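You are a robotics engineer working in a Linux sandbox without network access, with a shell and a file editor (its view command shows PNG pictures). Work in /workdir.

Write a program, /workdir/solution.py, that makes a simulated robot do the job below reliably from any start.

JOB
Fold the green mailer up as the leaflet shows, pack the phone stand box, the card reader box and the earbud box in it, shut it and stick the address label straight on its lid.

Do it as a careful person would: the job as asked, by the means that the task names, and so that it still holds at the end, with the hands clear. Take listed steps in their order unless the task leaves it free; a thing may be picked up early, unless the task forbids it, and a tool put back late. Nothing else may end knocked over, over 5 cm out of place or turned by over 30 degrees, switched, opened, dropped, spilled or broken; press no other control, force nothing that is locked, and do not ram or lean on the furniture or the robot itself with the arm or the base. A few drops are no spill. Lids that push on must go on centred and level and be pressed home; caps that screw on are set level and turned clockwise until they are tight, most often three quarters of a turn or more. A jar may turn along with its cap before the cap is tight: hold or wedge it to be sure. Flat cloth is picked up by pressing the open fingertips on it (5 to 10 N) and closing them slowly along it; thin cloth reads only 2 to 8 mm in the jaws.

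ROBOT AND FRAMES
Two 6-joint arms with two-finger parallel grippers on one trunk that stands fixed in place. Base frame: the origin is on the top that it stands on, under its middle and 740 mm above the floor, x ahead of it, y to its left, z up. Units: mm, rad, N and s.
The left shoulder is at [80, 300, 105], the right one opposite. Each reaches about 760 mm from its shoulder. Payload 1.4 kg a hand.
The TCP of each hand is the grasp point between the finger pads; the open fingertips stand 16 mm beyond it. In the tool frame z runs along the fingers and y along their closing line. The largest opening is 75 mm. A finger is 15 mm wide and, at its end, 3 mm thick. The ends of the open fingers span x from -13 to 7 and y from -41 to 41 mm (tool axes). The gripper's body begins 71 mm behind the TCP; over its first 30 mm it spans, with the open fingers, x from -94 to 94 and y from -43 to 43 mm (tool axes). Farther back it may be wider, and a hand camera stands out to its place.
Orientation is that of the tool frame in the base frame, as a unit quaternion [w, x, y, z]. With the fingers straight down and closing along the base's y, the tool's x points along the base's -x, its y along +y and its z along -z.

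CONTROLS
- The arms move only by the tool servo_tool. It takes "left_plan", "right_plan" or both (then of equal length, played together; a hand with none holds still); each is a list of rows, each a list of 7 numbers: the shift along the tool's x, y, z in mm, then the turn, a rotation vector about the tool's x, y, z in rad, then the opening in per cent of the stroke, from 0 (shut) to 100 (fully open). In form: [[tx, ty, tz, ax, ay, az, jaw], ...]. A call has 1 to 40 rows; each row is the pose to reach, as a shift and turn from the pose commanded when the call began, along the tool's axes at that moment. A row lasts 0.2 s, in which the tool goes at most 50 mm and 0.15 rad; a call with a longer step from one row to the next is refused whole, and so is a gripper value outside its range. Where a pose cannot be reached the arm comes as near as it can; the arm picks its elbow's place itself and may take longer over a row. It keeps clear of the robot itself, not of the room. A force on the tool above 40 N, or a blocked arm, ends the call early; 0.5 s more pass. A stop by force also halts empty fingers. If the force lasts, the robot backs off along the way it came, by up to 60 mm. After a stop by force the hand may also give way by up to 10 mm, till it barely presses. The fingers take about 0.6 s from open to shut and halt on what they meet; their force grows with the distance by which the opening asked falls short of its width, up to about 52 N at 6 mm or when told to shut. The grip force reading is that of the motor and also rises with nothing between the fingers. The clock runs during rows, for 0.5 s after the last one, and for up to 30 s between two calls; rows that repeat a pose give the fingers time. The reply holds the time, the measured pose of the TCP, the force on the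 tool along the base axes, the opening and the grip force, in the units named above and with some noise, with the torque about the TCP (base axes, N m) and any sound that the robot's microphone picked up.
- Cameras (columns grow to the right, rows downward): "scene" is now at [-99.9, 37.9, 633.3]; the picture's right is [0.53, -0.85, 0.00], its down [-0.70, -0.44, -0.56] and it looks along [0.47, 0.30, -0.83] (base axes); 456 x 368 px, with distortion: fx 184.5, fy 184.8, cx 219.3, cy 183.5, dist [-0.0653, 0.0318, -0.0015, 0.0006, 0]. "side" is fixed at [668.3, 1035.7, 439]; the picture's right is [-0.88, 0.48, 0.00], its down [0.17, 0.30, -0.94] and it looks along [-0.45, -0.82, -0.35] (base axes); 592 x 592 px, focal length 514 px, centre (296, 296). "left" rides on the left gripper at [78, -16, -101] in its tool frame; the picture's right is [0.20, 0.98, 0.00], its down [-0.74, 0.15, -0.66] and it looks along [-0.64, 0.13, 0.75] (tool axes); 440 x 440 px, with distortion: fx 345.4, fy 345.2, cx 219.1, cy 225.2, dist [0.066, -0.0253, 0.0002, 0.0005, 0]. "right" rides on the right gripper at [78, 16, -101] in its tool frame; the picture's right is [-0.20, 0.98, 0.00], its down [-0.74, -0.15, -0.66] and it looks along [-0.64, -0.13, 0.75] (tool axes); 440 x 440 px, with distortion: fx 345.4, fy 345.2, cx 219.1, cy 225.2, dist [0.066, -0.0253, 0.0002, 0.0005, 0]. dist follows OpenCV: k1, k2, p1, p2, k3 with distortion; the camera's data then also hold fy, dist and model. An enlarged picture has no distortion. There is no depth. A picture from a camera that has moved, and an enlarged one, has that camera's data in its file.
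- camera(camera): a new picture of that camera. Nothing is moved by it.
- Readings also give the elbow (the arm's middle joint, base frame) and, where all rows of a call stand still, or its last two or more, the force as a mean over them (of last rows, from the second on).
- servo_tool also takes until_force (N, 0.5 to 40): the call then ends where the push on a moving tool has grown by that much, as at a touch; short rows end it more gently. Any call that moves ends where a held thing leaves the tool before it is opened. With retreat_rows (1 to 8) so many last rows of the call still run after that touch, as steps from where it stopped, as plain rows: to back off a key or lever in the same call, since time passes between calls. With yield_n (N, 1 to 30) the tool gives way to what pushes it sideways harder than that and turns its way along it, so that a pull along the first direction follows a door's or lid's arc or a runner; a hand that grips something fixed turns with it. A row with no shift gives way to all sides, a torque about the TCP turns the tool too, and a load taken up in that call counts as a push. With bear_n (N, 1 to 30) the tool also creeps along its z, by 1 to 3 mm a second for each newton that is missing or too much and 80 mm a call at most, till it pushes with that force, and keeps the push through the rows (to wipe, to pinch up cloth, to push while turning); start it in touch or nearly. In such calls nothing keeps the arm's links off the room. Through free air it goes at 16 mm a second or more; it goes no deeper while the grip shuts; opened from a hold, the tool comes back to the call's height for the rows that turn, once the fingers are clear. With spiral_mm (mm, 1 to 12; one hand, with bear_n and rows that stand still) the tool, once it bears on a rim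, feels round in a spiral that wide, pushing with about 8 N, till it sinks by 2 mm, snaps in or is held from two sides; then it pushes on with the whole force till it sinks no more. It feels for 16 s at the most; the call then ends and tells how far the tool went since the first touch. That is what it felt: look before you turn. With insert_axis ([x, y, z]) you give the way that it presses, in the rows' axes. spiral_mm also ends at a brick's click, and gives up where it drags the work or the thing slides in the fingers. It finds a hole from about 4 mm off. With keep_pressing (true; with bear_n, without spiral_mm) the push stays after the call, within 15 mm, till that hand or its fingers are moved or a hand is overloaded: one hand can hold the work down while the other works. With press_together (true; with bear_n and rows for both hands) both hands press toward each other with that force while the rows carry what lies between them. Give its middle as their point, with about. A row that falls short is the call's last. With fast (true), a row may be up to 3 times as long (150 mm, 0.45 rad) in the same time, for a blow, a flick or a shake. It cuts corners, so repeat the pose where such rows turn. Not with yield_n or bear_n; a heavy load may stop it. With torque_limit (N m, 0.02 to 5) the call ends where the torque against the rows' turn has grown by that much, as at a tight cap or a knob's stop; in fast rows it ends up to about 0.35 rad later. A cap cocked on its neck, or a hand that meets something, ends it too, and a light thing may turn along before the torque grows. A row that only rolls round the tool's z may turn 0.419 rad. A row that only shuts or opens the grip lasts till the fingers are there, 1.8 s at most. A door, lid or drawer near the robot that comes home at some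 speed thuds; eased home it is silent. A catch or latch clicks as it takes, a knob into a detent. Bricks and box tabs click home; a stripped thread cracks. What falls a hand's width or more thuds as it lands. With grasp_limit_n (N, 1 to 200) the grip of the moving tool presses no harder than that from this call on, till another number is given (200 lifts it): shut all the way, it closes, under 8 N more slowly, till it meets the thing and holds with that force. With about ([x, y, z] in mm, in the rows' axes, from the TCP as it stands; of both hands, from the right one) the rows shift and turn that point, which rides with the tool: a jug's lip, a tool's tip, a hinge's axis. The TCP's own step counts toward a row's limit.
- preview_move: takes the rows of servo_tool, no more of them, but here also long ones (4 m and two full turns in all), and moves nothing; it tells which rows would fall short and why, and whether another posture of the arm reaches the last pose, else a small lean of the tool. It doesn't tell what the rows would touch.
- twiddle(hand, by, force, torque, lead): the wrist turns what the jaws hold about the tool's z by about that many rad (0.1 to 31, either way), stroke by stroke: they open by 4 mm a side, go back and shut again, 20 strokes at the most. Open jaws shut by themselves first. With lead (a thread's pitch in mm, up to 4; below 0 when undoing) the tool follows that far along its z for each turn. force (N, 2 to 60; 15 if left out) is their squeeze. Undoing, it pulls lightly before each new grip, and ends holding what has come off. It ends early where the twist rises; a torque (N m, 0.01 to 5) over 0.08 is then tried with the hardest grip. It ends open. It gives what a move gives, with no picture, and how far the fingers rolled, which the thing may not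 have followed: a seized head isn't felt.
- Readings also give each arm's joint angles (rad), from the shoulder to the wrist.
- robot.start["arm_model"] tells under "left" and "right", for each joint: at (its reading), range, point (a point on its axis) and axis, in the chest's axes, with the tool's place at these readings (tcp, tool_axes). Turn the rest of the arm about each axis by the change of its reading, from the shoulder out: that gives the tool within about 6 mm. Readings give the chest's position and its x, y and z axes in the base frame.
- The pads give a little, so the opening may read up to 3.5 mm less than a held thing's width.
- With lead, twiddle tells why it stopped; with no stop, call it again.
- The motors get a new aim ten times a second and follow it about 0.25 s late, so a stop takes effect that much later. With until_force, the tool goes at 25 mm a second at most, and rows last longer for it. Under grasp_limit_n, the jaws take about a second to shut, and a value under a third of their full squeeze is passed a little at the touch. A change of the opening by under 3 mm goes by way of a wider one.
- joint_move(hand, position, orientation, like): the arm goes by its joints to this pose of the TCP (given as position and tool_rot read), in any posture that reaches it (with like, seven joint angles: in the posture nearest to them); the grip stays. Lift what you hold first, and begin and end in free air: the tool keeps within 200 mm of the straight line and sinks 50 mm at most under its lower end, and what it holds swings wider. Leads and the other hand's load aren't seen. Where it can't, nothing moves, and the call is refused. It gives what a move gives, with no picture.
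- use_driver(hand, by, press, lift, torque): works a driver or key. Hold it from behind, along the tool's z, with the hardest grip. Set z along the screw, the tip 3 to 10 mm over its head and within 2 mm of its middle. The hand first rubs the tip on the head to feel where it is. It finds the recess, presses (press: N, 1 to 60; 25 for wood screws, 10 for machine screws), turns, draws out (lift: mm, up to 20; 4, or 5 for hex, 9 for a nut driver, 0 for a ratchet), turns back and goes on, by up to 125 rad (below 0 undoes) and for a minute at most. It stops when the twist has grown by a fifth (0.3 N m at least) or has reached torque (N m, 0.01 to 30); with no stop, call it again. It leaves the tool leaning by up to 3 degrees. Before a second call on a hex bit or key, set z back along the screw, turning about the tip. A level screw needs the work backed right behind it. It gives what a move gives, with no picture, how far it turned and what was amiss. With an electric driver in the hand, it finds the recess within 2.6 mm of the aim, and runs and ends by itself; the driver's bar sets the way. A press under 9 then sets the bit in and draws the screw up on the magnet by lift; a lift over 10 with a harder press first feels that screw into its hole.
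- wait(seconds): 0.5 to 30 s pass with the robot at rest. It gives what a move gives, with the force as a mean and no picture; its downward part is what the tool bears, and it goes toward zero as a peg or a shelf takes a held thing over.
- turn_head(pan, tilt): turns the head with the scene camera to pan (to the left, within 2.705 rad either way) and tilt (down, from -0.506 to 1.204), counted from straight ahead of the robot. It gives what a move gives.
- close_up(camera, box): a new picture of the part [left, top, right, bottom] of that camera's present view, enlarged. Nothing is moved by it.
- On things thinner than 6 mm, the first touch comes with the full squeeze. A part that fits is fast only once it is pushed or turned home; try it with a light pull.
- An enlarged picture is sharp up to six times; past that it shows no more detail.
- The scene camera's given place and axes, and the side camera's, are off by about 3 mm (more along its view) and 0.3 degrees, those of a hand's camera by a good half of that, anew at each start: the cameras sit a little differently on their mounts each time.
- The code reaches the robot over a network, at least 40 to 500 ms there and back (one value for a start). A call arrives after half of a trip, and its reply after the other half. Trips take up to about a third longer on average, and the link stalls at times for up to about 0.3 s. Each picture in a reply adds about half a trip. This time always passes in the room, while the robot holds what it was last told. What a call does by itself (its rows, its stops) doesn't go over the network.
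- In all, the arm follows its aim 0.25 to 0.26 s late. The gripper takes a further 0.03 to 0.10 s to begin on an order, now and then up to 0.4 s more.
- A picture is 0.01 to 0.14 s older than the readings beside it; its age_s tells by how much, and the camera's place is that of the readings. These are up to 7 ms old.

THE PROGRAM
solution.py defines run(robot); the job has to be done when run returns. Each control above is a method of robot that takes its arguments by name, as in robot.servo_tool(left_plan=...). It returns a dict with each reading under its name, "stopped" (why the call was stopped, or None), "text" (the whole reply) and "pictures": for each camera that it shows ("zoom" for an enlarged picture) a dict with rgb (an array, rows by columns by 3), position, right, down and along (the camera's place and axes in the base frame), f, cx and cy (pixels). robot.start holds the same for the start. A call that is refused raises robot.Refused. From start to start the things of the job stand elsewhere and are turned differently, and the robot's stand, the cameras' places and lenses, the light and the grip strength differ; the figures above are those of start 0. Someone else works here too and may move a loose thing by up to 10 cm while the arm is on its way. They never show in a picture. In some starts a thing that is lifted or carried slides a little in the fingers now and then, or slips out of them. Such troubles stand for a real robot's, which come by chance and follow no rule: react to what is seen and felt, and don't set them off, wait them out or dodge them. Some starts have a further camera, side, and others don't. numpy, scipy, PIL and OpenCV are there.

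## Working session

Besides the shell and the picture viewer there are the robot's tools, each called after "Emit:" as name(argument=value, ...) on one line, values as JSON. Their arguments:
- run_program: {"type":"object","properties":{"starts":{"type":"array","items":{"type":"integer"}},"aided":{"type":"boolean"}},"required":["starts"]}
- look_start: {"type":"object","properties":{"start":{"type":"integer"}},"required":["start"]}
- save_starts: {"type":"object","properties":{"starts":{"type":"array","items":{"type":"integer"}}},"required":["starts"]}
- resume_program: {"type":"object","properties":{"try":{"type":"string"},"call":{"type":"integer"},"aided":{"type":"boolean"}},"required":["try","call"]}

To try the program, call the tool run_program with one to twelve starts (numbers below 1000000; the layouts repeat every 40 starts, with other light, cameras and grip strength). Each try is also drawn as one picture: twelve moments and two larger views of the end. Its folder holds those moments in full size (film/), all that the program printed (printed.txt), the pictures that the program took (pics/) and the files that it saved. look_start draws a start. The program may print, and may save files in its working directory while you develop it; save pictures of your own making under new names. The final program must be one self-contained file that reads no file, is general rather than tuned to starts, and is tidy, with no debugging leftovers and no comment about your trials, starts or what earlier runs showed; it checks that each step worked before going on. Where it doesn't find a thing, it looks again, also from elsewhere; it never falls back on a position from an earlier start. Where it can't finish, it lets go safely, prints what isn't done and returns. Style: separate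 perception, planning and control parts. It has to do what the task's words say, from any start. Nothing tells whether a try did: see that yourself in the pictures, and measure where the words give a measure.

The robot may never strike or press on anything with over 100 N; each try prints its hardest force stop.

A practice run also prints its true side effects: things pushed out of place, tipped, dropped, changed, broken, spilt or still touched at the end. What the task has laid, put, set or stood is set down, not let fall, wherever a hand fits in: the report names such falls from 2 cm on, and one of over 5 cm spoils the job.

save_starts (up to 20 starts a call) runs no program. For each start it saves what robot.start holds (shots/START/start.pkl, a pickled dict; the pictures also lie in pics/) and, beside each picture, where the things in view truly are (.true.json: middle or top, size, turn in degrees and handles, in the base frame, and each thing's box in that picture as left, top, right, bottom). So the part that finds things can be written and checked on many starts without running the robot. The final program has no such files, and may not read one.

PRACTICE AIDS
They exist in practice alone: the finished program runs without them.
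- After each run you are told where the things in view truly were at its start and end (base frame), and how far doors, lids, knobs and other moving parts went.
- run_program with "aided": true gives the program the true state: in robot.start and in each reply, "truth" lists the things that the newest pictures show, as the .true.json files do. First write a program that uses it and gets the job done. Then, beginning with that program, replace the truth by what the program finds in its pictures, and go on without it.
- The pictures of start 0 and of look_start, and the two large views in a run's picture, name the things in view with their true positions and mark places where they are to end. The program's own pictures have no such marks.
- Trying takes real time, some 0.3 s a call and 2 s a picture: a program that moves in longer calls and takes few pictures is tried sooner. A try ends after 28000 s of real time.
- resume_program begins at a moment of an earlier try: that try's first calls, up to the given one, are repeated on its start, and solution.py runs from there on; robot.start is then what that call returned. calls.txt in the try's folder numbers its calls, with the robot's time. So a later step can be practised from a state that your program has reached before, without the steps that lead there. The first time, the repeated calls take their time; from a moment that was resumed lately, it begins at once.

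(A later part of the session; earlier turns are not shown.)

```bash
cd /workdir; cat dev/p1_see.py
```

```text
# ----------------------------------------------------------------------------
# Perception, part 1: pictures, and fitting shapes to them
# ----------------------------------------------------------------------------

FAN = np.array([np.cos(np.arange(16) * np.pi / 8), np.sin(np.arange(16) * np.pi / 8)], np.float32)
# How far a pixel's shares of red, green and blue lean to a colour: about 0.2 on a thing of it, 0 on wood, grey and white.
COLOURS = {
    "green": lambda r, g, b: np.minimum(g - r, 2.2 * (g - b)),
    "red": lambda r, g, b: 0.8 * (r - np.maximum(g, b) - 0.07),
    "yellow": lambda r, g, b: 1.2 * np.minimum(g - b - 0.13, 4 * (r - g + 0.04)),
    "purple": lambda r, g, b: np.minimum(b - g, 2.5 * (r - g + 0.01)),
}


class View:
    """A picture with its camera."""

    def __init__(self, picture):
        self.rgb = picture["rgb"]
        R = np.column_stack([picture[k] for k in ("right", "down", "along")])
        self.pose = pose(Rotation.from_matrix(R).as_matrix(), picture["position"])
        self.f = np.array([picture["f"], picture.get("fy", picture["f"])])
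        self.centre = np.array([picture["cx"], picture["cy"]]) - 0.5
        self.dist = np.array(picture.get("dist", [0.0] * 5), float)
        self.size = np.array(self.rgb.shape[1::-1])
        self.blocked = np.zeros(self.rgb.shape[:2], np.uint8)
        self.smooth = cv2.GaussianBlur(self.rgb.astype(np.float32), (0, 0), 0.8)
        self.light = self.smooth.sum(2) + 20
        self.shares = self.smooth / self.light[..., None]
        self.known = {}

    def colour(self, name):
        """How far each pixel leans to one of the colours, or to white."""
        if name not in self.known:
            blue = self.smooth[..., 2]
            lean = COLOURS[name](*cv2.split(self.shares)) if name in COLOURS else 0.7 * (blue / np.percentile(blue, 99.7) - 0.68)
            self.known[name] = np.clip(lean, -0.02, 0.3)
        return self.known[name]

    def block(self, points, camera=None, margin=0):
        """Marks what lies behind the convex body with these corners as not to be trusted."""
        uv = self.project(points.reshape(-1, 3), camera)
        if (uv[:, 0] > -1e4).any():
            hull = cv2.convexHull(np.clip(uv[uv[:, 0] > -1e4], -3000, 3000).astype(np.int32))
            cv2.fillConvexPoly(self.blocked, hull, 1)
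            cv2.polylines(self.blocked, [hull], True, 1, 1 + 2 * margin)

    def block_balls(self, balls):
        """The same for rows of centre and radius."""
        ring = np.c_[FAN.T[::2], np.zeros(8)]
        for ball in balls[apply(inv(self.pose), balls[:, :3])[:, 2] > balls[:, 3] + 5]:
            self.block(ball[:3] + 1.1 * ball[3] * ring @ axes(ball[:3] - self.pose[:3, 3], x=self.pose[:3, 0] + 0.01).T)

    def block_hand(self, T, opening, doubt):
        """The same for a gripper whose pose is known to some mm."""
        margin = int(self.f[0] * doubt / np.linalg.norm(T[:3, 3] - self.pose[:3, 3]))
        for side in (1, -1):
            finger = apply(T, finger_points(opening, side))
            for i in range(len(finger) - 1):
                self.block(finger[i:i + 2], margin=margin)
        self.block(apply(T, [(x, y, z) for x in (-90, 10) for y in (-60, 60) for z in (-66, -90)]), margin=margin // 2)

    def project(self, points, camera=None):
        """Pixels of points; far outside the picture for those behind the camera."""
        q = apply(inv(self.pose if camera is None else camera), points)
        depth = np.maximum(q[..., 2], 1.0)
        x, y = q[..., 0] / depth, q[..., 1] / depth
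        k1, k2, p1, p2, _ = self.dist
        r = np.minimum(x * x + y * y, 2.5)
        gain = 1 + k1 * r + k2 * r * r
        uv = np.stack([x * gain + 2 * p1 * x * y + p2 * (r + 2 * x * x),
                       y * gain + p1 * (r + 2 * y * y) + 2 * p2 * x * y], -1) * self.f + self.centre
        return np.where(q[..., 2:] > 1, uv, -1e4)

    def rays(self, uv):
        """The lines of sight of some pixels in the camera's axes, each one unit deep."""
        K = np.array([[self.f[0], 0, self.centre[0]], [0, self.f[1], self.centre[1]], [0, 0, 1]])
        xy = cv2.undistortPoints(np.asarray(uv, float).reshape(-1, 1, 2), K, self.dist)[:, 0]
        return np.c_[xy, np.ones(len(xy))]

    def ground(self, uv, height):
        """Where the lines of sight of some pixels meet a level plane."""
        rays, eye = self.rays(uv) @ self.pose[:3, :3].T, self.pose[:3, 3]
        return eye + rays * ((height - eye[2]) / np.minimum(rays[:, 2], -1e-3))[:, None]

    def shows(self, uv, margin=2):
        return ((uv >= margin) & (uv < self.size - 1 - margin)).all(-1)

    def sample(self, image, uv):
        uv = uv.astype(np.float32)
        return cv2.remap(image, uv[..., 0], uv[..., 1], cv2.INTER_LINEAR, borderMode=cv2.BORDER_REPLICATE)

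    def clear(self, uv):
        """Which pixels of a table of them lie in the picture and are not blocked."""
        return self.shows(uv, 1) & (self.sample(self.blocked, uv) == 0)


def along_outline(cuts, step=5.0):
    """Points along some straight edges, and the edges' directions."""
    points, directions = [], []
    for a, b in cuts:
        count = max(1, int(np.linalg.norm(b - a) / step))
        points += [a + (b - a) * (i + 0.5) / count for i in range(count)]
        directions += [unit(b - a)] * count
    return np.array(points), np.array(directions)


def cut_samples():
    """Points along the blank's cut edges: panel names, flat places, outward normals."""
    names, places, normals = [], [], []
    for name, panel in PANELS.items():
        if panel.cuts:
            points, along = along_outline(panel.cuts)
            normal = along[:, ::-1] * [-1, 1]
            probe = points + 0.5 * normal
            inward = inside(panel.outline, probe) & ~np.any([inside(slot, probe) for slot in SLOTS], 0)
            names += [name] * len(points)
            places += list(points)
            normals += list(np.where(inward[:, None], -normal, normal))
    return np.array(names), np.c_[places, np.zeros(len(names))], np.c_[normals, np.zeros(len(names))]


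def place_samples(poses, names, flat):
    points = np.empty_like(flat)
    for name in set(names):
        mine = names == name
        points[mine] = apply(poses[name], flat[mine])
    return points


class CardShape:
    """How the mailer looks. Its values are x, y, yaw and the creases' angles in degrees."""

    colour = "green"
    creases = [name for name in PANELS if name != "floor"]
    names, places, normals = cut_samples()
    extents = {name: (panel.outline @ FAN).max(0).astype(np.float32) for name, panel in PANELS.items()}

    def poses(self, values):
        return panel_poses(flat_pose(*values[:3]), dict(zip(self.creases, values[3:])))

    def hides(self, poses, eye, points, owners):
        """Which points are hidden from the eye by a panel other than their own."""
        hidden = np.zeros(len(points), bool)
        for name, T in poses.items():
            back = inv(T)
            e, p = apply(back, eye) - EZ * CARD / 2, apply(back, points) - EZ * CARD / 2
            crossing = np.flatnonzero((e[2] * p[:, 2] < 0) & (np.abs(p[:, 2]) > 0.5) & (owners != name))
            if len(crossing):
                t = (e[2] / (e[2] - p[crossing, 2]))[:, None]
                hidden[crossing] |= inside(PANELS[name].outline, (e + t * (p[crossing] - e))[:, :2])
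        return hidden

    def edges(self, poses, eye):
        """The points of edges that an eye sees: their part, their place in it, the way along and the way out."""
        flat, facing = self.places.copy(), np.empty(len(self.places))
        for name, T in poses.items():
            mine = self.names == name
            to_eye = apply(inv(T), eye) - flat[mine] - EZ * CARD / 2
            facing[mine] = to_eye[:, 2] / np.linalg.norm(to_eye, axis=1)
        flat[:, 2] = np.where(facing > 0, CARD, 0.0)
        keep = (np.abs(facing) > 0.12) & ~self.hides(poses, eye, place_samples(poses, self.names, flat), self.names)
        return self.names[keep], flat[keep], np.cross(self.normals[keep], EZ), self.normals[keep]

    def cover(self, poses, camera, rays, cell):
        """What share of each line of sight's cell, so many rad wide, the shape fills."""
        total = np.zeros(len(rays), np.float32)
        for name, T in poses.items():
            M = (inv(T) @ camera).astype(np.float32)
            way = rays @ M[:3, :3].T
            depth = (CARD / 2 - M[2, 3]) / (way[:, 2] + 1e-6)
            out = ((M[:2, 3] + depth[:, None] * way[:, :2]) @ FAN - self.extents[name]).max(1)
            total += np.clip(0.5 - out / (np.abs(depth) * cell), 0, 1) * (depth > 0)
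        return np.minimum(total, 1)


class BoxShape:
    """How a box of one colour looks. Its values are x, y and yaw."""

    def __init__(self, colour, size, foot=0.0):
        self.colour, self.size, self.foot = colour, np.array(size, float), foot
        self.corners = np.array([(x, y, z) for x in (-0.5, 0.5) for y in (-0.5, 0.5) for z in (0, 1)]) * self.size

    def poses(self, values):
        return {"box": flat_pose(*values, self.foot)}

    def edges(self, poses, eye):
        middle, cuts = self.corners.mean(0), []
        seen = apply(inv(poses["box"]), eye) - middle
        for a in self.corners:
            for axis in np.flatnonzero(a < middle):
                faces = [np.sign(a[k] - middle[k]) * seen[k] > self.size[k] / 2 for k in range(3) if k != axis]
                if faces[0] != faces[1]:
                    cuts.append((a, a + np.eye(3)[axis] * self.size))
        points, along = along_outline(cuts, 3.0)
        return np.full(len(points), "box"), points, along, (points - middle) / self.size.max()

    def cover(self, poses, camera, rays, cell):
        corners = apply(inv(camera) @ poses["box"], self.corners)
        hull = cv2.convexHull((corners[:, :2] / np.maximum(corners[:, 2:], 1)).astype(np.float32))[:, 0]
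        normals = (np.roll(hull, -1, 0) - hull)[:, ::-1] * [1, -1]
        normals /= np.linalg.norm(normals, axis=1)[:, None] + 1e-9
        return np.clip(0.5 - (rays[:, :2] @ normals.T - dot(hull, normals)).max(1) / cell, 0, 1).astype(np.float32)


CARD_SHAPE = CardShape()


def match_edges(view, camera, shape, poses, reach):
    """Pairs a shape's visible edges with steps out of its colour up to `reach` mm away in the picture.

    Gives, for each point looked for: its part and place there, whether it was found, the pixel, its normal and mm per pixel."""
    names, flat, along, outward = shape.edges(poses, camera[:3, 3])
    uv = view.project(place_samples(poses, names, flat), camera)
    keep = view.shows(uv, 4) & view.clear(uv[None])[0] if len(uv) else np.zeros(0, bool)
    names, flat, uv = names[keep], flat[keep], uv[keep]
    if not len(names):
        return names, flat, keep[keep], uv, uv, np.zeros(0)
    along, outward = (view.project(place_samples(poses, names, flat + d[keep]), camera) - uv for d in (along, outward))
    normal = along[:, ::-1] * [1, -1] / np.linalg.norm(along, axis=1)[:, None]
    normal *= np.sign(dot(normal, outward))[:, None]
    scale = np.linalg.norm(place_samples(poses, names, flat) - camera[:3, 3], axis=1) / view.f[0]
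    span = np.maximum(reach / scale, 3.0)
    steps = np.arange(-np.ceil(span.max()) - 3, np.ceil(span.max()) + 4)
    line = uv[:, None] + steps[None, :, None] * normal[:, None]
    colour, light = view.sample(view.colour(shape.colour), line), view.sample(view.light, line)
    if shape.colour in COLOURS:
        colour = colour * np.minimum(light / cv2.dilate(light * (colour > 0.06), np.ones((1, 9))).clip(60), 1)
    drop = np.where((colour[:, :-2] > 0.06) & view.clear(line[:, 1:-1]), colour[:, :-2] - colour[:, 2:], 0)
    offsets = steps[1:-1]
    score = drop * np.clip(1.3 - (offsets / span[:, None]) ** 2, 0, 1) * (np.abs(offsets) <= span[:, None])
    rows, best = np.arange(len(names)), np.clip(score.argmax(1), 1, len(offsets) - 2)
    a, b, c = (drop[rows, best + k] for k in (-1, 0, 1))
    offset = offsets[best] + np.clip(0.5 * (c - a) / np.maximum(2 * b - a - c, 1e-6), -1, 1)
    return names, flat, score[rows, best] > 0.03, uv + offset[:, None] * normal, normal, scale


def fit_edges(view, shape, model, z, reaches):
    """Fits numbers z, each of spread 1 about zero, to a shape's edges; model(z) gives the camera and the shape's poses.

    Returns z, its covariance, the parts of the points looked for and which of them were met."""
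    for reach in reaches:
        camera, poses = model(z)
        names, flat, found, uv, normal, scale = match_edges(view, camera, shape, poses, reach)
        if found.sum() < 8:
            return z, np.eye(len(z)), names, found & False

        def misses(z):
            camera, poses = model(z)
            return dot(view.project(place_samples(poses, names, flat), camera) - uv, normal) * scale

        start = misses(z)
        J = np.column_stack([(misses(z + d) - start) / 0.01 for d in np.eye(len(z)) * 0.01])
        step = np.zeros(len(z))
        for width in (reach, reach / 2, reach / 4, reach / 4):
            weight = found / (1 + ((start + J @ step) / width) ** 2) ** 2 / 4
            H = J.T @ (J * weight[:, None]) + np.eye(len(z))
            step = -np.linalg.solve(H, J.T @ (weight * start) + z)
        z = z + step
    return z, np.linalg.inv(H), names, found & (np.abs(start + J @ step) < np.maximum(1.0, scale))


class Patches:
    """A picture boiled down to cells that tell how much of a colour they hold."""

    def __init__(self, view, colour, cells=56):
        self.shape = (cells, cells)
        uv = (np.stack(np.meshgrid(*[np.arange(cells)] * 2), -1) + 0.5) * view.size / cells - 0.5
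        self.rays, self.cell = view.rays(uv).astype(np.float32), view.size[0] / cells / view.f[0]
        self.seen = cv2.resize(np.clip(view.colour(colour) / 0.04 - 0.75, 0, 1), self.shape, interpolation=cv2.INTER_AREA)
        self.clear = cv2.resize(view.blocked.astype(np.float32), self.shape, interpolation=cv2.INTER_AREA) < 0.1

    def misses(self, shape, camera, poses, blur=0.0):
        miss = (shape.cover(poses, camera, self.rays, self.cell).reshape(self.shape) - self.seen) * self.clear
        return (cv2.GaussianBlur(miss, (0, 0), blur) if blur else miss).ravel()


def fit_outline(view, shape, model, z, free):
    """Brings the first few of the numbers z roughly into place, by the patch of colour that the shape makes."""
    patches = Patches(view, shape.colour)
    for blur in (6, 6, 6, 4, 4, 2.5, 2.5, 1.5, 1.5, 1):
        start = patches.misses(shape, *model(z), blur)
        J = np.column_stack([(patches.misses(shape, *model(z + d), blur) - start) / 0.03 for d in np.eye(len(z))[:free] * 0.03])
        step = -np.linalg.solve(4 * J.T @ J + np.eye(free), 4 * J.T @ start + z[:free])
        z = z + np.r_[step / max(1, np.linalg.norm(step)), np.zeros(len(z) - free)]
    return z
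```

```bash
cd /workdir; cat dev/p7_eyes.py; cat dev/x.py
```

```text
# ----------------------------------------------------------------------------
# Perception, part 2: what is believed about the things, the arms and the cameras
# ----------------------------------------------------------------------------

ITEMS = {"phone stand box": BoxShape("red", (100, 45, 17)), "card reader box": BoxShape("yellow", (70, 40, 17)),
         "earbud box": BoxShape("purple", (55, 55, 20))}
FEEDER, LEAFLET = (120, 118, 75), (420, 195, 270)
LABEL = BoxShape("white", (100, 92, 0.2), FEEDER[2])
LABEL_AHEAD = 37.0  # how far the label's middle lies from the feeder's, along the label's y
SHAPES = {"mailer": CARD_SHAPE, "label": LABEL, **ITEMS}


class Belief:
    """Named lists of numbers with their joint covariance."""

    def __init__(self):
        self.slot, self.mean, self.doubt = {}, np.zeros(0), np.zeros((0, 0))

    def __contains__(self, name):
        return name in self.slot

    def __getitem__(self, name):
        return self.mean[self.slot[name]]

    def spread(self, name):
        return np.sqrt(np.diag(self.doubt)[self.slot[name]])

    def put(self, name, values, spread, part=slice(None)):
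        """Sets values afresh, forgetting what was known of them."""
        if name not in self.slot:
            self.slot[name] = len(self.mean) + np.arange(len(values))
            self.mean, self.doubt = np.pad(self.mean, (0, len(values))), np.pad(self.doubt, (0, len(values)))
        at = self.slot[name][part]
        self.mean[at], self.doubt[at], self.doubt[:, at] = values, 0, 0
        self.doubt[at, at] = np.square(spread)

    def forget(self, name):
        del self.slot[name]

    def blur(self, name, spread, part=slice(None), keep=1.0):
        """Adds doubt to some values, after shrinking them to a share."""
        at = self.slot[name][part]
        self.mean[at] *= keep
        self.doubt[at] *= keep
        self.doubt[:, at] *= keep
        self.doubt[at, at] += np.square(spread)

    def sensitivity(self, source, eye):
        """How a camera shifts and turns, in its own axes, with all the values; eye(errors) gives its pose."""
        errors, H = self[source], np.zeros((6, len(self.mean)))
        back = inv(eye(errors))
        for at, step in zip(self.slot[source], np.eye(len(errors)) * 1e-5):
            D = back @ eye(errors + step)
            H[:, at] = np.r_[D[:3, 3], D[2, 1], D[0, 2], D[1, 0]] / 1e-5
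        return H

    def fit(self, view, name, reaches, rough=False):
        """Fits a thing to a picture, and takes over what that tells if the fit is good. Returns the parts sought and met."""
        shape, camera, values = SHAPES[name], view.eye(self[view.source]), self[name]
        H = np.vstack([self.sensitivity(view.source, view.eye), np.eye(len(self.mean))[self.slot[name]]])
        L = np.linalg.cholesky(H @ self.doubt @ H.T + 1e-10 * np.eye(len(H)))

        def model(z):
            y = L @ z
            return camera @ pose(rot(y[3:6]), y[:3]), shape.poses(values + y[6:])

        z = fit_outline(view, shape, model, np.zeros(len(H)), 9) if rough else np.zeros(len(H))
        z, doubt, names, met = fit_edges(view, shape, model, z, reaches)
        good = met.sum() >= max(15, 0.5 * len(met)) and np.abs(z).max() < 5
        if good:
            gain = self.doubt @ np.linalg.solve(L, H).T
            self.mean = self.mean + gain @ z
            self.doubt = self.doubt + gain @ (doubt - np.eye(len(z))) @ gain.T
            view.pose = view.eye(self[view.source])
        self.last = z, names, met
        return good


def top_view(view, image, height, low, high, cell):
    """An image of a view as seen from above on a level plane, rows along x, and where the view shows that plane."""
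    x, y = np.meshgrid(np.arange(low[0], high[0], cell), np.arange(low[1], high[1], cell), indexing="ij")
    uv = view.project(np.stack([x, y, 0 * x + height], -1))
    return view.sample(image, uv), view.clear(uv)


def search_mailer(view, cell=5.0, radius=66):
    """Where the flat blank best covers the green in a picture, and what share of it is seen there."""
    low = np.array([-500.0, -1000.0])
    green, clear = top_view(view, view.colour("green"), CARD, low, (1000, 1000), cell)
    votes, best = (np.where(green > 0.04, 1, -1) * clear).astype(np.float32), (0, None)
    for yaw in np.radians(np.arange(0, 360, 5)):
        stamp = np.zeros((2 * radius + 1,) * 2, np.float32)
        for panel in PANELS.values():
            cv2.fillPoly(stamp, [np.round((panel.outline @ rot(EZ * yaw)[:2, :2].T)[:, ::-1] / cell + radius).astype(np.int32)], 1)
        _, score, _, at = cv2.minMaxLoc(cv2.matchTemplate(votes, stamp, cv2.TM_CCORR) / stamp.sum())
        if score > best[0]:
            best = score, [*(low + (np.array(at[::-1]) + radius) * cell), wrap(yaw)]
    return best[1], best[0]


def search_box(view, shape, near=None):
    """Where patches of a box's colour and of about its size lie, the likeliest or nearest first."""
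    mask = ((view.colour(shape.colour) > 0.06) & (view.blocked == 0)).astype(np.uint8)
    count, _, stats, middles = cv2.connectedComponentsWithStats(cv2.morphologyEx(mask, cv2.MORPH_CLOSE, np.ones((3, 3))))
    found, half = [], shape.size[2] / 2
    for area, middle in zip(stats[1:, 4], view.ground(middles[1:], shape.foot + half) if count > 1 else ()):
        whole = cv2.contourArea(cv2.convexHull(view.project(middle + shape.corners - EZ * half).astype(np.float32)))
        if 0.3 < area / max(whole, 1) < 1.8 and np.linalg.norm(middle[:2]) < 1100:
            found.append((abs(np.log(area / whole)) if near is None else np.linalg.norm(middle[:2] - near[:2]), *middle[:2]))
    return [np.array(each[1:]) for each in sorted(found)]


def feeder_side(view, xy, yaw):
    """The label's yaw at which its feeder best covers the dark grey round it, and what share of the feeder is that grey."""
    def patch(shape, T):
        mask = np.zeros_like(view.blocked)
        cv2.fillConvexPoly(mask, cv2.convexHull(view.project(apply(T, shape.corners)).astype(np.int32)), 1)
        return (mask > 0) & (view.blocked == 0)

    label = patch(LABEL, LABEL.poses([*xy, yaw])["box"])
    if not label.any():
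        return yaw, 0.0
    dark = (view.light < 0.5 * np.percentile(view.light[label], 90)) & (view.shares[..., 2] > view.shares[..., 0] - 0.01) & (view.colour("green") < 0.04)
    yaws = yaw + np.arange(4) * np.pi / 2
    bodies = [patch(BoxShape(None, FEEDER), flat_pose(*xy, a) @ shift(-LABEL_AHEAD * EY)) & ~label for a in yaws]
    best = np.argmax([(2 * dark[body] - 1).sum() for body in bodies])
    return wrap(yaws[best]), dark[bodies[best]].sum() / max(bodies[best].sum(), 1)


class Ground:
    """A map of where bare table has been seen."""

    CELL, LOW, HIGH = 8.0, np.array([-600.0, -1000.0]), np.array([1000.0, 1000.0])

    def __init__(self, view, place):
        """Learns the table's colour from beside the blank."""
        uv = view.project(apply(place, [(x, y, 0) for x in np.arange(-300, 100, 10) for y in np.arange(-260, 261, 10)]))[None]
        shares = view.sample(view.shares, uv)[view.clear(uv) & (view.sample(view.colour("green"), uv) < 0.03) & (view.sample(view.shares[..., 0] - view.shares[..., 2], uv) > 0.03)]
        self.tint = np.median(shares - shares[:, 1:2], 0)
        self.bare, self.white = np.zeros((2, *np.ceil((self.HIGH - self.LOW) / self.CELL).astype(int)), bool)
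        self.front = place[:3, 0]

    def add(self, view):
        off = np.linalg.norm(view.shares - view.shares[..., 1:2] - self.tint, axis=2).astype(np.float32)
        off, clear = top_view(view, off, 0, self.LOW, self.HIGH, self.CELL)
        self.bare |= cv2.morphologyEx((clear & (off < 0.035)).astype(np.uint8), cv2.MORPH_OPEN, np.ones((3, 3))) > 0
        self.white |= clear & (top_view(view, view.colour("white"), 0, self.LOW, self.HIGH, self.CELL)[0] > 0.02)

    def cells(self, xy):
        return np.clip(np.round((np.asarray(xy)[..., :2] - self.LOW) / self.CELL).astype(int), 0, np.array(self.bare.shape) - 1)

    def outline(self):
        """The table's outline: the hull of the larger bare patches."""
        _, patches, stats, _ = cv2.connectedComponentsWithStats(self.bare.astype(np.uint8))
        cells = np.argwhere(self.bare & (stats[patches, 4] > 80))
        return cv2.convexHull((self.LOW + cells * self.CELL).astype(np.float32))

    def fixtures(self):
        """The leaflet's stand, and the walls that may rise from the table's back and ends."""
        middle, size, angle = cv2.minAreaRect(self.outline())
        table, cells = flat_pose(*middle, np.radians(angle)), np.argwhere(self.white)
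        on_table = (np.abs(apply(inv(table), np.c_[self.LOW + cells * self.CELL, np.zeros(len(cells))])[:, :2]) < np.array(size) / 2 - 25).all(1)
        white = np.zeros(self.white.shape, np.uint8)
        white[tuple(cells[on_table].T)] = 1
        white = cv2.morphologyEx(cv2.morphologyEx(white, cv2.MORPH_CLOSE, np.ones((7, 7))), cv2.MORPH_OPEN, np.ones((5, 5)))
        _, patches, stats, _ = cv2.connectedComponentsWithStats(white)
        sheet = self.LOW + np.argwhere(patches == 1 + np.argmax(np.r_[stats[1:, 4], 0])) * self.CELL
        sheet, seen = np.c_[sheet, np.zeros(len(sheet))], len(sheet) > 350
        ways = np.array([sign * table[:3, int(size[1] < size[0])] for sign in (1, -1)])
        front = ways[np.argmax(ways @ (table[:3, 3] - sheet.mean(0) if seen else self.front))]
        along, found = np.cross(front, EZ), {}
        for name, out, reach in (("back wall", -front, min(size) / 2), ("end wall", along, max(size) / 2), ("other end wall", -along, max(size) / 2)):
            found[name] = Solid(pose(axes(out, x=EZ), table[:3, 3] + out * reach), rectangle(4000, 4000), 20, 2000)
        if seen:
            foot = np.percentile(sheet @ front, 99.5) + self.CELL
            ends = np.percentile(sheet[sheet @ front > foot - 70] @ along, (0, 100))
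            spare = 10 + max(0, LEAFLET[0] - np.ptp(ends))
            found["leaflet"] = Solid(pose(np.column_stack([front, EZ, along]), foot * front),
                                     [(0, 0), (-0.7 * LEAFLET[1], LEAFLET[2]), (-LEAFLET[1], 0)], ends[0] - spare, ends[1] + spare)
        return found

    def room_at(self, xy):
        """How far bare table reaches all round some points."""
        distance = cv2.distanceTransform(self.bare.astype(np.uint8), cv2.DIST_L2, 3) * self.CELL
        return distance[tuple(np.moveaxis(self.cells(xy), -1, 0))]


def best_yaw(view, shape, xy):
    patches, yaws = Patches(view, shape.colour, 110), np.radians(np.arange(0, 180, 9))
    return yaws[np.argmin([(patches.misses(shape, view.pose, shape.poses([*xy, yaw])) ** 2).sum() for yaw in yaws])]


class Eyes:
    """Takes pictures and keeps the belief up to date with them."""

    def __init__(self, arms):
        self.arms, self.robot, self.belief = arms, arms.robot, Belief()
        self.belief.put("scene", np.zeros(6), [2.5, 2.5, 5, .005, .005, .005])
        for hand in HANDS:
            self.belief.put(hand, arms[hand].kin.errors, Kinematics.SPREAD)
        self.posture = {hand: arms[hand].q for hand in HANDS}
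        self.head = self.robot.start["pictures"]["scene"]

    def prepared(self, view, source, eye):
        """A view from the best-known place of its camera, with the robot blocked out."""
        view.source, view.eye, view.pose = source, eye, eye(self.belief[source])
        for hand in HANDS:
            arm, doubt = self.arms[hand], min(2.5 + 400 * self.belief.spread(hand)[:3].min(), 12)
            view.block_hand(arm.pose, arm.opening, 3.5 if hand == source else doubt)
            balls = np.c_[arm_balls(arm.kin, arm.true_q, arm.opening), RADII][RADII > 9]
            view.block_balls(np.vstack([balls[-9:] if hand == source else balls + [0, 0, 0, doubt / 2], [(*arm.kin.base[:2], z, 45) for z in (20, 60)]]))
        view.block_balls(POLE[:-2])
        return view

    def scene_view(self, picture):
        view = View(picture)
        given = view.pose
        return self.prepared(view, "scene", lambda errors: given @ pose(rot(errors[3:]), errors[:3]))

    def hand_view(self, hand, picture=None):
        picture = picture or self.arms.take(self.robot.camera(camera=hand))["pictures"][hand]
        arm = self.arms[hand]
        q, heading, keep = arm.q, arm.heading, np.exp(-np.linalg.norm(arm.q - self.posture[hand]) / 0.6)
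        self.belief.blur(hand, Kinematics.SPREAD[Kinematics.LOCAL] * np.sqrt(1 - keep ** 2), Kinematics.LOCAL, keep)
        self.posture[hand] = q
        return self.prepared(View(picture), hand, lambda errors: arm.camera(q, heading, errors))

    def turn_head(self, point):
        pan = np.clip(np.arctan2(point[1], point[0] + 160), -2.7, 2.7)
        self.arms.take(self.robot.turn_head(pan=float(pan), tilt=float(min(np.arctan2(630, np.hypot(point[0] + 100, point[1])), 1.2))))
        return self.whole_view()

    def whole_view(self):
        self.head = self.arms.take(self.robot.camera(camera="scene"))["pictures"]["scene"]
        return self.scene_view(self.head)

    def head_view(self, point, radius):
        """An enlarged picture of a ball, from the head."""
        points = point + radius * np.vstack([np.eye(3), -np.eye(3)[:2]])
        head = View(self.head)
        if not head.shows(head.project(points), 0).all():
            head = self.turn_head(point)
        uv = np.clip(head.project(points), 0, head.size)
        half = min(max(np.ptp(uv, axis=0).max() / 2, 36), head.size.min() / 2)
        middle = np.clip((uv.min(0) + uv.max(0)) / 2, half, head.size - half)
        box = [int(v) for v in (*(middle - half), *(middle + half))]
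        return self.scene_view(self.arms.take(self.robot.close_up(camera="scene", box=box))["pictures"]["zoom"])

    def fit(self, view, name, reaches=(7, 4, 2.5, 2), rough=False):
        good = self.belief.fit(view, name, reaches, rough)
        self.recall(self.belief)
        return good

    def find_box(self, view, name):
        """Looks for a box anywhere in a picture; one from the head is enlarged for it."""
        shape, known = SHAPES[name], name in self.belief
        for xy in search_box(view, shape, self.belief[name] if known else None)[:3]:
            if shape is LABEL and feeder_side(view, xy, best_yaw(view, shape, xy))[1] < 0.5:
                continue
            close = self.head_view(np.r_[xy, shape.foot], 0.5 * shape.size[0] + 50) if view.source == "scene" else view
            xy = [*search_box(close, shape, xy), xy][0]
            yaw, was = best_yaw(close, shape, xy), self.belief[name][2] if known else 0.0
            yaw = was + wrap(yaw - was, np.pi / 2 if shape.size[0] == shape.size[1] else np.pi)
            before = copy.deepcopy(self.belief)
            self.belief.put(name, [*xy, feeder_side(close, xy, yaw)[0] if shape is LABEL else yaw], [12, 12, 0.2])
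            if self.fit(close, name, rough=shape is not LABEL):
                return True
            self.recall(before)
        return False

    def sees_top(self, view, name, T):
        """Whether most of a box's top, in some pose, shows the box's colour."""
        shape = SHAPES[name]
        x, y = np.meshgrid(*[np.linspace(-0.4, 0.4, 9) * size for size in shape.size[:2]])
        uv = view.project(apply(T, np.stack([x, y, 0 * x + shape.size[2]], -1)))
        shown = view.sample(view.colour(shape.colour), uv)[view.clear(uv)]
        return len(shown) > 10 and np.mean(shown > 0.05) > 0.6

    def find_blank(self, view):
        place, share = search_mailer(view)
        if share < 0.3:
            return False
        self.belief.put("mailer", np.r_[place, np.zeros(len(CARD_SHAPE.creases))], np.r_[10, 10, 0.06, np.full(len(CARD_SHAPE.creases), 0.1)])
        self.ground = Ground(view, self.place)
        self.ground.add(view)
        return self.fit(self.head_view(apply(self.place, (-60, 0, 0)), 240), "mailer", (12, 7, 4, 3))

    def track(self, view):
        """Fits the mailer to a picture; if it is not where it was, looks farther round."""
        self.belief.blur("mailer", [0.5, 0.5, 0.003], slice(3))
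        if self.fit(view, "mailer"):
            return True
        before = copy.deepcopy(self.belief)
        self.belief.blur("mailer", [40, 40, 0.15], slice(3))
        if len(before.last[2]) >= 30 and self.fit(view, "mailer", (12, 7, 4, 2.5, 2), rough=True):
            return True
        self.recall(before)
        return False

    def recall(self, belief):
        self.belief = belief
        for hand in HANDS:
            self.arms[hand].kin.adopt(belief[hand])

    def expect(self, angles=(), spread=3.0, place=None, slip=0.0):
        """Takes note of what a move should have done to the mailer, and by how many mm that may have slipped."""
        for name in angles:
            self.belief.put("mailer", angles[name], spread, 3 + CARD_SHAPE.creases.index(name))
        if place is not None:
            self.belief.put("mailer", [*place[:2, 3], yaw_of(place)], np.zeros(3), slice(3))
        self.belief.blur("mailer", [slip, slip, slip / 120], slice(3))

    def solids(self):
        """The loose things that have been found."""
        found = {name: Box(shape.poses(self.belief[name])["box"], shape.size) for name, shape in ITEMS.items() if name in self.belief}
        if "label" in self.belief:
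            place = flat_pose(*self.belief["label"])
            found["feeder"] = Box(place @ shift(-LABEL_AHEAD * EY), FEEDER)
            found["label"] = Box(place @ shift((LABEL.foot - 2) * EZ), (*LABEL.size[:2], 4))
        return found

    @property
    def place(self):
        return flat_pose(*self.belief["mailer"][:3])

    @property
    def angles(self):
        return dict(zip(CARD_SHAPE.creases, self.belief["mailer"][3:]))

# ---- dev experiment helper (aided)
import os
TN={'front':'front wall','back':'back wall','lid':'lid','tuck':'tuck flap'}
for t_,s_ in (('+','right'),('-','left')):
    for a_,b_ in (('front ear','front ear'),('back ear','back ear'),('outer','outer wall'),('top','wall top'),('inner','inner wall'),('wing','lid wing')): TN[a_+t_]=s_+' '+b_
class Proxy:
    def __init__(s,robot): s.r=robot; s.n=0; s.start=robot.start; s.Refused=robot.Refused; s.tr={}; s.last=[]; s.t=0; s.note(robot.start)
    def note(s,r):
        T=r.get('truth') or []; s.truth=T; s.t=r.get('time_s',s.t)
        for t in T: s.tr[t['name'].replace('green mailer ','')]=t
        s.last=[t['name'].replace('green mailer ','') for t in T]
        for l in r.get('text','').splitlines():
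            if 'heard' in l or 'sound' in l.lower(): print('  SOUND',l[:100])
    def __getattr__(s,k):
        def f(**a): s.n+=1; r=getattr(s.r,k)(**a); s.note(r); return r
        return f
def ang(a): return ' '.join('%s=%.0f'%(k.replace('ront ear','e').replace('ack ear','e'),v) for k,v in a.items() if abs(v)>1.5)
class XE(Eyes):
    TRUE=True; LOG=False
    def truth_angles(s): R=s.robot; return {n:R.tr[t]['now'] for n,t in TN.items() if t in R.last}
    def track(s,view):
        R=s.robot; ta=s.truth_angles(); before=copy.deepcopy(s.belief)
        if s.TRUE: s.expect(ta,0.7)
        ok=Eyes.track(s,view); z,n,met=s.belief.last
        o=''
        if 'green mailer' in R.last:
            m=R.tr['green mailer']; o='err %s %.1f'%(np.round(s.place[:2,3]-m['centre'][:2]).astype(int),wrap(np.degrees(yaw_of(s.place))-m['yaw'],90))
        if s.LOG or not ok: print('   see',view.source,ok,'%d/%d'%(met.sum(),len(met)),o)
        s.k=getattr(s,'k',0)+1; v=copy.copy(view); v.eye=None; v.known={}; v.smooth=v.shares=None
        dump((v,before['mailer'],before.spread('mailer'),s.belief['mailer'],ta,ok,R.truth),'v%03d.pkl'%s.k)
        return ok
def fix(c):
    for d in (c.room.things,c.room.fixtures):
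        for v in d.values(): Solid.__init__(v,v.pose,v.outline,v.low,v.high)
    c.room.__dict__.setdefault('filled',0); c.room.caution=0; c.failures=0; return c
class X(Job):
    @staticmethod
    def get(robot,verbose=1):
        P=Proxy(robot)
        if 'arm_model' in robot.start and robot.start.get('time_s',0)<2:
            c=X.__new__(X); A=Arms(P); Hands.__init__(c,A,XE(A)); c.loose=['label',*ITEMS]; c.done=[]; c.n=0; c.side=View(robot.start['pictures']['side']) if 'side' in robot.start['pictures'] else None
        else:
            t0=robot.start['time_s']; print('t0',t0)
            for f in sorted(glob.glob('/workdir/runs/*/ck_*.pkl'),key=lambda f:(abs(float(f.split('_')[-1][:-4])-t0)//3,-int(f.split('/')[3][:3])))[:12]:
                c,P.n,P.tr=undump(f); e=max(np.abs(c.arms[h].q-np.array(robot.start[h+'_joint angles'])[JOINTS]).max() for h in HANDS)
                if e<.02: break
            else: raise Exception('no checkpoint')
            print('resumed',f)
        if 'TW' in globals():
            M=TW.body('floor'); c.eyes.belief.put('mailer',np.r_[M[:2,3],yaw_of(M),np.zeros(len(CARD_SHAPE.creases))],np.full(3+len(CARD_SHAPE.creases),.01)); c.expect(TW.angles(),.7)
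            for h in HANDS: c.eyes.belief.put(h,0*Kinematics.SPREAD,Kinematics.SPREAD*.01)
            for n in TW.loose:
                if n in ITEMS: B=TW.body(n); c.eyes.belief.put(n,[*B[:2,3],yaw_of(B)],[1,1,.01])
            c.eyes.recall(c.eyes.belief); c.refresh(); X.look_round=X.look; c.first=os.environ['FROM']; c.side=None
        fix(c)
        c.robot=c.arms.robot=c.eyes.robot=P; c.verbose=verbose; c.room.__dict__.setdefault('filled',0); c.__dict__.setdefault('loose',['label',*ITEMS]); c.__dict__.setdefault('holding',None); return c
    def do(s,tag,f,*a,tries=4):
        if getattr(s,'first',None) in (tag,None): s.first=None
        if tag in s.done or s.first: return
        t=time.time(); s.attempt(f,*a,tries=tries); s.done.append(tag); s.obs(tag); P=s.robot; s.arms.wait(0.5)
        s.robot=s.arms.robot=s.eyes.robot=None
        dump((s,P.n,P.tr),'ck_%s_%.1f.pkl'%(tag.replace(' ','_'),P.t)); s.robot=s.arms.robot=s.eyes.robot=P
        M=s.room.place; print('DONE',tag,'call',P.n,'t=%.0f'%P.t,np.round(M[:2,3]),'%.0f'%np.degrees(yaw_of(M)),ang(s.angles))
    def look(s,*h):
        Job.look(s,*h)
        if s.eyes.TRUE and s.side and len(s.eyes.truth_angles())<14:
            s.snap(apply(s.room.place,(-30,0,40)),170,'side'); s.expect(s.eyes.truth_angles(),0.7)
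    def way(s,hand,start,goal,openings,solids,balls,load=None):
        w=Job.way(s,hand,start,goal,openings,solids,balls,load)
        if not w:
            kin=s.arms[hand].kin; f=lambda q,o:'%.0f/%.0f'%(clearance(arm_balls(kin,q[None],o),solids)[0],robot_clearance(kin,arm_balls(kin,q[None],o),balls)[0])
            print('   noway',hand,np.round(np.degrees(start)),f(start,openings[0]),np.round(np.degrees(goal)),f(goal,openings[1]))
            s.nw=getattr(s,'nw',0)+1; dump((hand,kin,start,goal,openings,solids,balls,load),'noway%d.pkl'%s.nw)
        return w
    def obs(s,tag): pass
    def snap(s,P,half=100,tag=''):
        if s.side is None: return
        c=s.side; uv=c.project(np.array(P,float)); k=c.f[0]*half/apply(inv(c.pose),P)[2]
        try: r=s.arms.take(s.robot.close_up(camera='side',box=[int(uv[0]-k),int(uv[1]-k),int(uv[0]+k),int(uv[1]+k)]))
        except s.robot.Refused: return
        s.save(r['pictures']['zoom'],tag)
    def cam(s,cam,tag=''): s.save(s.arms.take(s.robot.camera(camera=cam))['pictures'][cam],tag)
    def save(s,p,tag):
        s.n+=1; cv2.imwrite('s%02d_%s.png'%(s.n,tag.replace(' ','_')),(255*(p['rgb'][:,:,::-1]/255.)**0.7).astype(np.uint8))
    def trace(s,h,st,effort,lag):
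        if not s.verbose: return
        if st.tag=='feel': print('  feel %.1f'%lag); return
        if s.verbose==2 and st.tag=='down': s.snap(s.arms[h].tip,55,'down')
        A=s.arms; R=s.robot; a=A[h]; B=inv(s.room.place); now={n:R.tr[t]['now'] for n,t in TN.items() if t in R.last and (abs(R.tr[t]['now']-s.angles.get(n,0))>2.5 or abs(st.angles.get(n,0)-s.angles.get(n,0))>2.5)}
        m=R.tr.get('green mailer'); err=apply(B@a.pose,st.spot)-apply(st.pose,st.spot)
        print(' ',st.tag or '',np.round(apply(B@a.pose,st.spot)).astype(int),'e',np.round(err).astype(int),'f%.0f l%.1f'%(effort,lag),'w%.1f g%.0f'%(a.opening,a.grip),np.round(B[:3,:3]@a.force).astype(int),'M%s y%.0f t%.0f'%(np.round(apply(B,m['centre'])[:2]).astype(int),wrap(m['yaw']-np.degrees(yaw_of(s.room.place)),90),m.get('tilt',0)) if 'green mailer' in R.last else '',ang(now))
    def planned(s,plan):
        plan=Job.planned(s,plan)
        f=lambda T:'b%.0f d%.0f'%(bearing_of(T[:3,2]),np.degrees(np.arcsin(-T[2,2])))
        if s.verbose: print('PLAN',plan.hand,'%.1f'%plan.cost,f(plan.stations[0].pose),'->',f(plan.stations[-1].pose),'hold '+str(np.round(apply(plan.holder[-2].pose,(0,0,TIP))[:2]))+f(plan.holder[-2].pose) if plan.holder else '')
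        return plan

import sys,traceback
def run(robot):
    out=sys.stdout; sys.stdout=open('log.txt','w',1)
    try: main(robot)
    except Exception as e: traceback.print_exc(limit=-3,file=sys.stdout); print(repr(e)[:100],file=out)
    finally: sys.stdout=out
```

```bash
cd /workdir; cut -c1-170 /tmp/tw/log.txt | head -75; cat dev/p3_ctl.py | head -120
```

```text
PLAN right 0.5 b90 d38 -> b90 d38 hold [-0. 19.]b-98 d64
  feel 0.0
  near [   0 -238    9] e [0 0 0] f0 l0.0 w-0.1 g52 [ 0  2 -3] M[0 0] y-0 t0 front=84 back=81
   [  -1 -223   13] e [-1  3  3] f3 l-4.4 w-0.1 g52 [-1 -2 -4] M[0 0] y-0 t0 front=84 back=82 inner-=26
   [   0 -215   31] e [0 3 3] f3 l-3.3 w-0.1 g52 [-2 -1  0] M[0 0] y-0 t0 front=84 back=83 outer-=5 inner-=34
   [   0 -203   47] e [0 1 1] f1 l-0.7 w-0.1 g52 [-1 -1  0] M[0 0] y-0 t0 front=84 back=83 outer-=8 top-=4 inner-=44
   [   0 -189   57] e [ 0 -1  0] f1 l0.7 w-0.1 g52 [ 1 -5  2] M[0 0] y-0 t0 front=84 back=83 outer-=10 top-=7 inner-=56
   [   0 -169   79] e [ 0 -1 -1] f1 l1.2 w-0.1 g52 [-2 -1  0] M[0 1] y0 t0 front=84 back=83 outer-=26 top-=8 inner-=55
   [   0 -136   98] e [0 0 1] f2 l-0.4 w-0.1 g52 [-5  2  0] M[0 1] y0 t0 front=83 back=83 fe-=81 outer-=49 top-=8 inner-=54
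   [   0 -102  104] e [0 1 1] f2 l-0.4 w-0.1 g52 [-3  1 -3] M[0 1] y0 t0 front=83 back=82 fe-=86 be-=85 outer-=69 top-=8 inner-=51
   [   1 -101  104] e [1 1 1] f2 l-0.4 w-0.1 g52 [-1 -1  4] M[0 1] y0 t0 front=83 back=82 fe-=86 be-=86 outer-=70 top-=8 inner-=49
DONE curl- call 21 t=28 [310.   1.] 0 front=83 back=79 fe+=78 be+=78 inner+=22 fe-=83 be-=83 outer-=36 top-=5 inner-=28
PLAN left 0.6 b-90 d38 -> b-90 d38 hold [ 25. -19.]b72 d77
  feel 0.1
  near [  0 238  11] e [0 0 0] f0 l0.0 w-0.1 g52 [-4 -1  3] M[0 0] y-0 t0 outer-=30
   [ -1 223  15] e [-1 -3  3] f3 l-4.0 w-0.1 g52 [-2  5 -2] M[0 0] y-0 t0 inner+=26 outer-=30
   [  0 215  31] e [ 0 -2  2] f3 l-3.0 w-0.1 g52 [ 0  2 -3] M[0 0] y-0 t0 outer+=4 inner+=35 outer-=30
   [  0 203  47] e [0 0 1] f1 l-0.5 w-0.1 g52 [-2  3  1] M[ 0 -1] y-0 t0 outer+=7 top+=4 inner+=45 outer-=29
   [  0 190  57] e [0 1 0] f1 l0.9 w-0.1 g52 [-2  4  2] M[ 0 -1] y-0 t0 outer+=10 top+=7 inner+=57 outer-=28
   [  3 169  80] e [3 0 0] f1 l0.3 w-0.1 g52 [ 2  4 -1] M[ 0 -1] y-1 t0 outer+=14 top+=10 inner+=71 outer-=24
   [  0 135  98] e [ 0 -1  1] f1 l-0.8 w-0.1 g52 [3 3 1] M[ 0 -1] y-1 t0 top+=3 inner+=31 outer-=23
   [  0 102 103] e [0 0 0] f1 l-0.3 w-0.1 g52 [1 3 0] M[ 0 -1] y-1 t0 top+=3 inner+=31 outer-=23
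   [  0 102 103] e [0 0 0] f1 l-0.3 w-0.1 g52 [-4  0 -3] M[ 0 -1] y-1 t0 top+=3 inner+=31 outer-=23
DONE curl+ call 43 t=66 [310.   0.] -0 front=82 back=77 fe+=78 be+=78 top+=3 inner+=31 fe-=83 be-=83 outer-=23 top-=4 inner-=28
PLAN left 0.1 b-90 d78 -> b-90 d78 
  astride [63  0 28] e [0 0 0] f0 l0.0 w32.6 g0 [-5 -3 -1] M[0 0] y0 t0 
  grip [62  0 27] e [ 1  0 -1] f0 l0.0 w2.8 g52 [ 2  1 -1] M[1 0] y-0 t0 front=90
  slide [-77  38  28] e [-138   38    0] f0 l0.0 w2.8 g52 [ 0  4 -1] M[-29  -1] y-40 t0 front=89 back=74 outer-=26
PLAN left 0.7 b125 d30 -> b180 d60 hold [25. 19.]b-67 d51
  feel 0.0
  near [   9 -210   65] e [-1  0  0] f0 l0.0 w40.4 g0 [-1 -1  6] M[ 0 -1] y0 t0 top-=3 inner-=27
   [  11 -197   73] e [1 0 0] f0 l-0.2 w40.4 g0 [0 2 0] M[ 0 -1] y0 t0 top-=3 inner-=27
   [  10 -118  118] e [ 0 -1 -1] f0 l0.8 w45.1 g0 [-2  2  4] M[0 0] y0 t0 fe-=87 outer-=70 top-=3 inner-=33
   [ 10 -69 109] e [0 0 1] f0 l0.8 w64.6 g0 [ 1 -3  3] M[0 0] y0 t0 fe-=89 be-=89 outer-=87 top-=4 inner-=50
   [  9 -55  91] e [-1  1  2] f0 l1.6 w69.5 g1 [-3 -1  1] M[0 0] y0 t0 fe-=90 be-=90 outer-=89 top-=7 inner-=69
   [  9 -55  70] e [-1  0  1] f2 l0.8 w61.2 g1 [0 2 3] M[0 0] y0 t0 front=86 back=74 fe-=89 be-=90 outer-=86 top-=8 inner-=94
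   [  9 -58  62] e [-1  2  5] f2 l5.6 w50.4 g5 [ 6  0 10] M[0 0] y0 t0 front=87 back=76 fe-=90 be-=90 outer-=88 top-=11 inner-=100
   [  8 -66  50] e [-2  1  4] f5 l3.7 w39.6 g4 [-3  4 10] M[0 0] y0 t0 front=87 back=78 fe-=90 be-=90 outer-=89 top-=29 inner-=101
   [  8 -73  44] e [-2  1  5] f7 l3.7 w31.2 g14 [ 4  4 17] M[0 0] y0 t0 front=87 back=80 fe-=90 be-=90 outer-=89 top-=36 inner-=106
   [  7 -82  39] e [-3  1  8] f9 l3.2 w22.4 g21 [ 8 11 19] M[0 0] y0 t0 front=87 back=81 fe-=90 be-=90 outer-=89 top-=46 inner-=110
   [  7 -83  37] e [-3  0  5] f10 l1.6 w20.6 g5 [4 9 9] M[0 0] y0 t0 front=87 back=83 fe-=90 be-=90 outer-=89 top-=56 inner-=105
   [  7 -88  34] e [-3 -4  2] f11 l-3.5 w20.5 g4 [-5  8  1] M[0 0] y0 t0 front=87 back=84 fe-=90 be-=90 outer-=89 top-=66 inner-=103
   [  7 -90  33] e [-3 -7  1] f9 l-6.5 w20.3 g3 [-3  6 -1] M[0 0] y0 t0 front=87 back=85 fe-=90 be-=90 outer-=89 top-=74 inner-=100
  SOUND heard: click
  squeeze [  7 -93  31] e [-3  0  3] f0 l0.0 w9.2 g52 [2 1 6] M[0 0] y0 t0 front=87 back=87 fe-=90 be-=90 outer-=90 top-=79 inner-=101
  open [  9 -94  29] e [-1  0  1] f0 l0.0 w26.0 g0 [-1  0 -1] M[0 0] y0 t0 front=87 back=87 fe-=90 be-=90 outer-=90 top-=80 inner-=100
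DONE roll- call 83 t=133 [280.  -2.] 140 front=87 back=87 fe+=78 be+=78 top+=2 inner+=31 fe-=90 be-=90 outer-=90 top-=80 inner-=100
lock_side: no way to do it was found
lock_side: no way to do it was found
Traceback (most recent call last):
  File "solution.py", line 2533, in arranged
    return self.planned(plan)
           ~~~~~~~~~~~~^^^^^^
  File "solution.py", line 2742, in planned
    plan=Job.planned(s,plan)
  File "solution.py", line 2521, in planned
    raise Trouble("no way to do it was found")
solution.Trouble: no way to do it was found


# ----------------------------------------------------------------------------
# Control, part 1: moving the arms
# ----------------------------------------------------------------------------

LAG = np.array([0.7, 3.0, 1.5, 10, 9.5, 8]) * 1e-3  # by how much friction keeps each turning joint behind its aim
NO_FORCE = np.zeros(3)


class Trouble(Exception):
    """A step did not work."""


def read_pose(reply, hand):
    w, x, y, z = reply[hand + "_tool_rot"]
    return pose(Rotation.from_quat([x, y, z, w]).as_matrix(), reply[hand + "_position"])


class Goal:
    """A true tool pose, a jaw opening, and the force that a spot of the tool is to exert there. None keeps what was."""

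    def __init__(self, pose=None, opening=None, force=NO_FORCE, spot=(0, 0, TIP)):
        self.pose, self.opening, self.force, self.spot = pose, opening, force, spot


class Arm:
    """What is known of one arm: its readings, and the aim that it was last given."""

    def __init__(self, hand, start):
        self.hand = hand
        self.kin = Kinematics(start["arm_model"][hand], np.array(start["chest position"]))
        self.heading = np.zeros(6)
        self.q = self.kin.rest.copy()
        self.read(start)
        self.aim_here()
        self.jaw = min(self.opening, FULL)
        self.mount = inv(self.read_pose) @ View(start["pictures"][hand]).pose

    def read(self, reply):
        q = np.array(reply[self.hand + "_joint angles"])[JOINTS]
        self.heading = np.clip(self.heading + (q - self.q) / 0.004, -1, 1)
        self.q, self.read_pose = q, read_pose(reply, self.hand)
        self.opening = reply[self.hand + "_gripper_width"]
        self.grip = reply[self.hand + "_finger_force"]
        self.force = np.array(reply[self.hand + "_force"])

    def aim_here(self):
        self.q_aim, self.sent = self.q.copy(), self.read_pose
        self.trim, self.drive, self.give = np.zeros((3, 6))

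    @property
    def true_q(self):
        return self.q + self.kin.departure(self.q, self.heading)

    @property
    def pose(self):
        """Where the tool truly is."""
        return self.kin.forward(self.true_q)

    @property
    def aim(self):
        return self.kin.true_pose(self.q_aim)

    @property
    def tip(self):
        return apply(self.pose, (0, 0, TIP))

    def camera(self, q, heading, errors):
        """Where the hand's camera is at some readings, if the arm errs so."""
        tool = self.kin.frame_for(errors) @ self.kin.as_read(q + self.kin.departure(q, heading, errors))
        return tool @ self.mount @ pose(rot(errors[27:30]), errors[24:27])

    def softness(self, spot):
        """The matrix that turns a force at a spot of the tool into the mm that it gives."""
        levers = self.kin.levers(self.q, spot)
        return levers.T @ (levers / STIFFNESS[:, None]) / 1000


class Arms:
    """Moves both arms along paths of true tool poses."""

    def __init__(self, robot):
        self.robot = robot
        self.arm = {hand: Arm(hand, robot.start) for hand in HANDS}
        self.reply = robot.start

    def __getitem__(self, hand):
        return self.arm[hand]

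    def take(self, reply):
        self.reply = reply
        if "left_position" in reply:
            for arm in self.arm.values():
                arm.read(reply)
        return reply

    def wait(self, seconds):
        self.take(self.robot.wait(seconds=seconds))

    def move(self, paths, step=30.0, turn=0.12, hold=0, **options):
        """Runs paths {hand: [Goal, ...]} side by side in straight pieces. Returns None, or why the move ended early."""
        stops = {}
        for hand, path in paths.items():
            arm = self.arm[hand]
            stops[hand] = [(arm.aim, arm.give, arm.jaw)]
            for goal in path:
                T, _, jaw = stops[hand][-1]
                T = T if goal.pose is None else goal.pose
                give = arm.kin.yielding(arm.kin.inverse(T), goal.force, goal.spot)
                stops[hand].append((T, give, jaw if goal.opening is None else goal.opening))
        rows = {hand: [] for hand in paths}
        for i in range(1, max(len(s) for s in stops.values())):
            ends = {hand: (s[min(i, len(s)) - 1], s[min(i, len(s) - 1)]) for hand, s in stops.items()}
            gaps = [gap(a[0], b[0]) for a, b in ends.values()]
            count = max(1, *(int(np.ceil(max(d / step, a / turn) - 1e-3)) for d, a in gaps))
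            for hand, (a, b) in ends.items():
                for t in np.arange(1, count + 1) / count:
                    q = self.arm[hand].kin.inverse(blend(a[0], b[0], t))
                    rows[hand].append((q, a[1] + (b[1] - a[1]) * t, a[2] + (b[2] - a[2]) * t))
```

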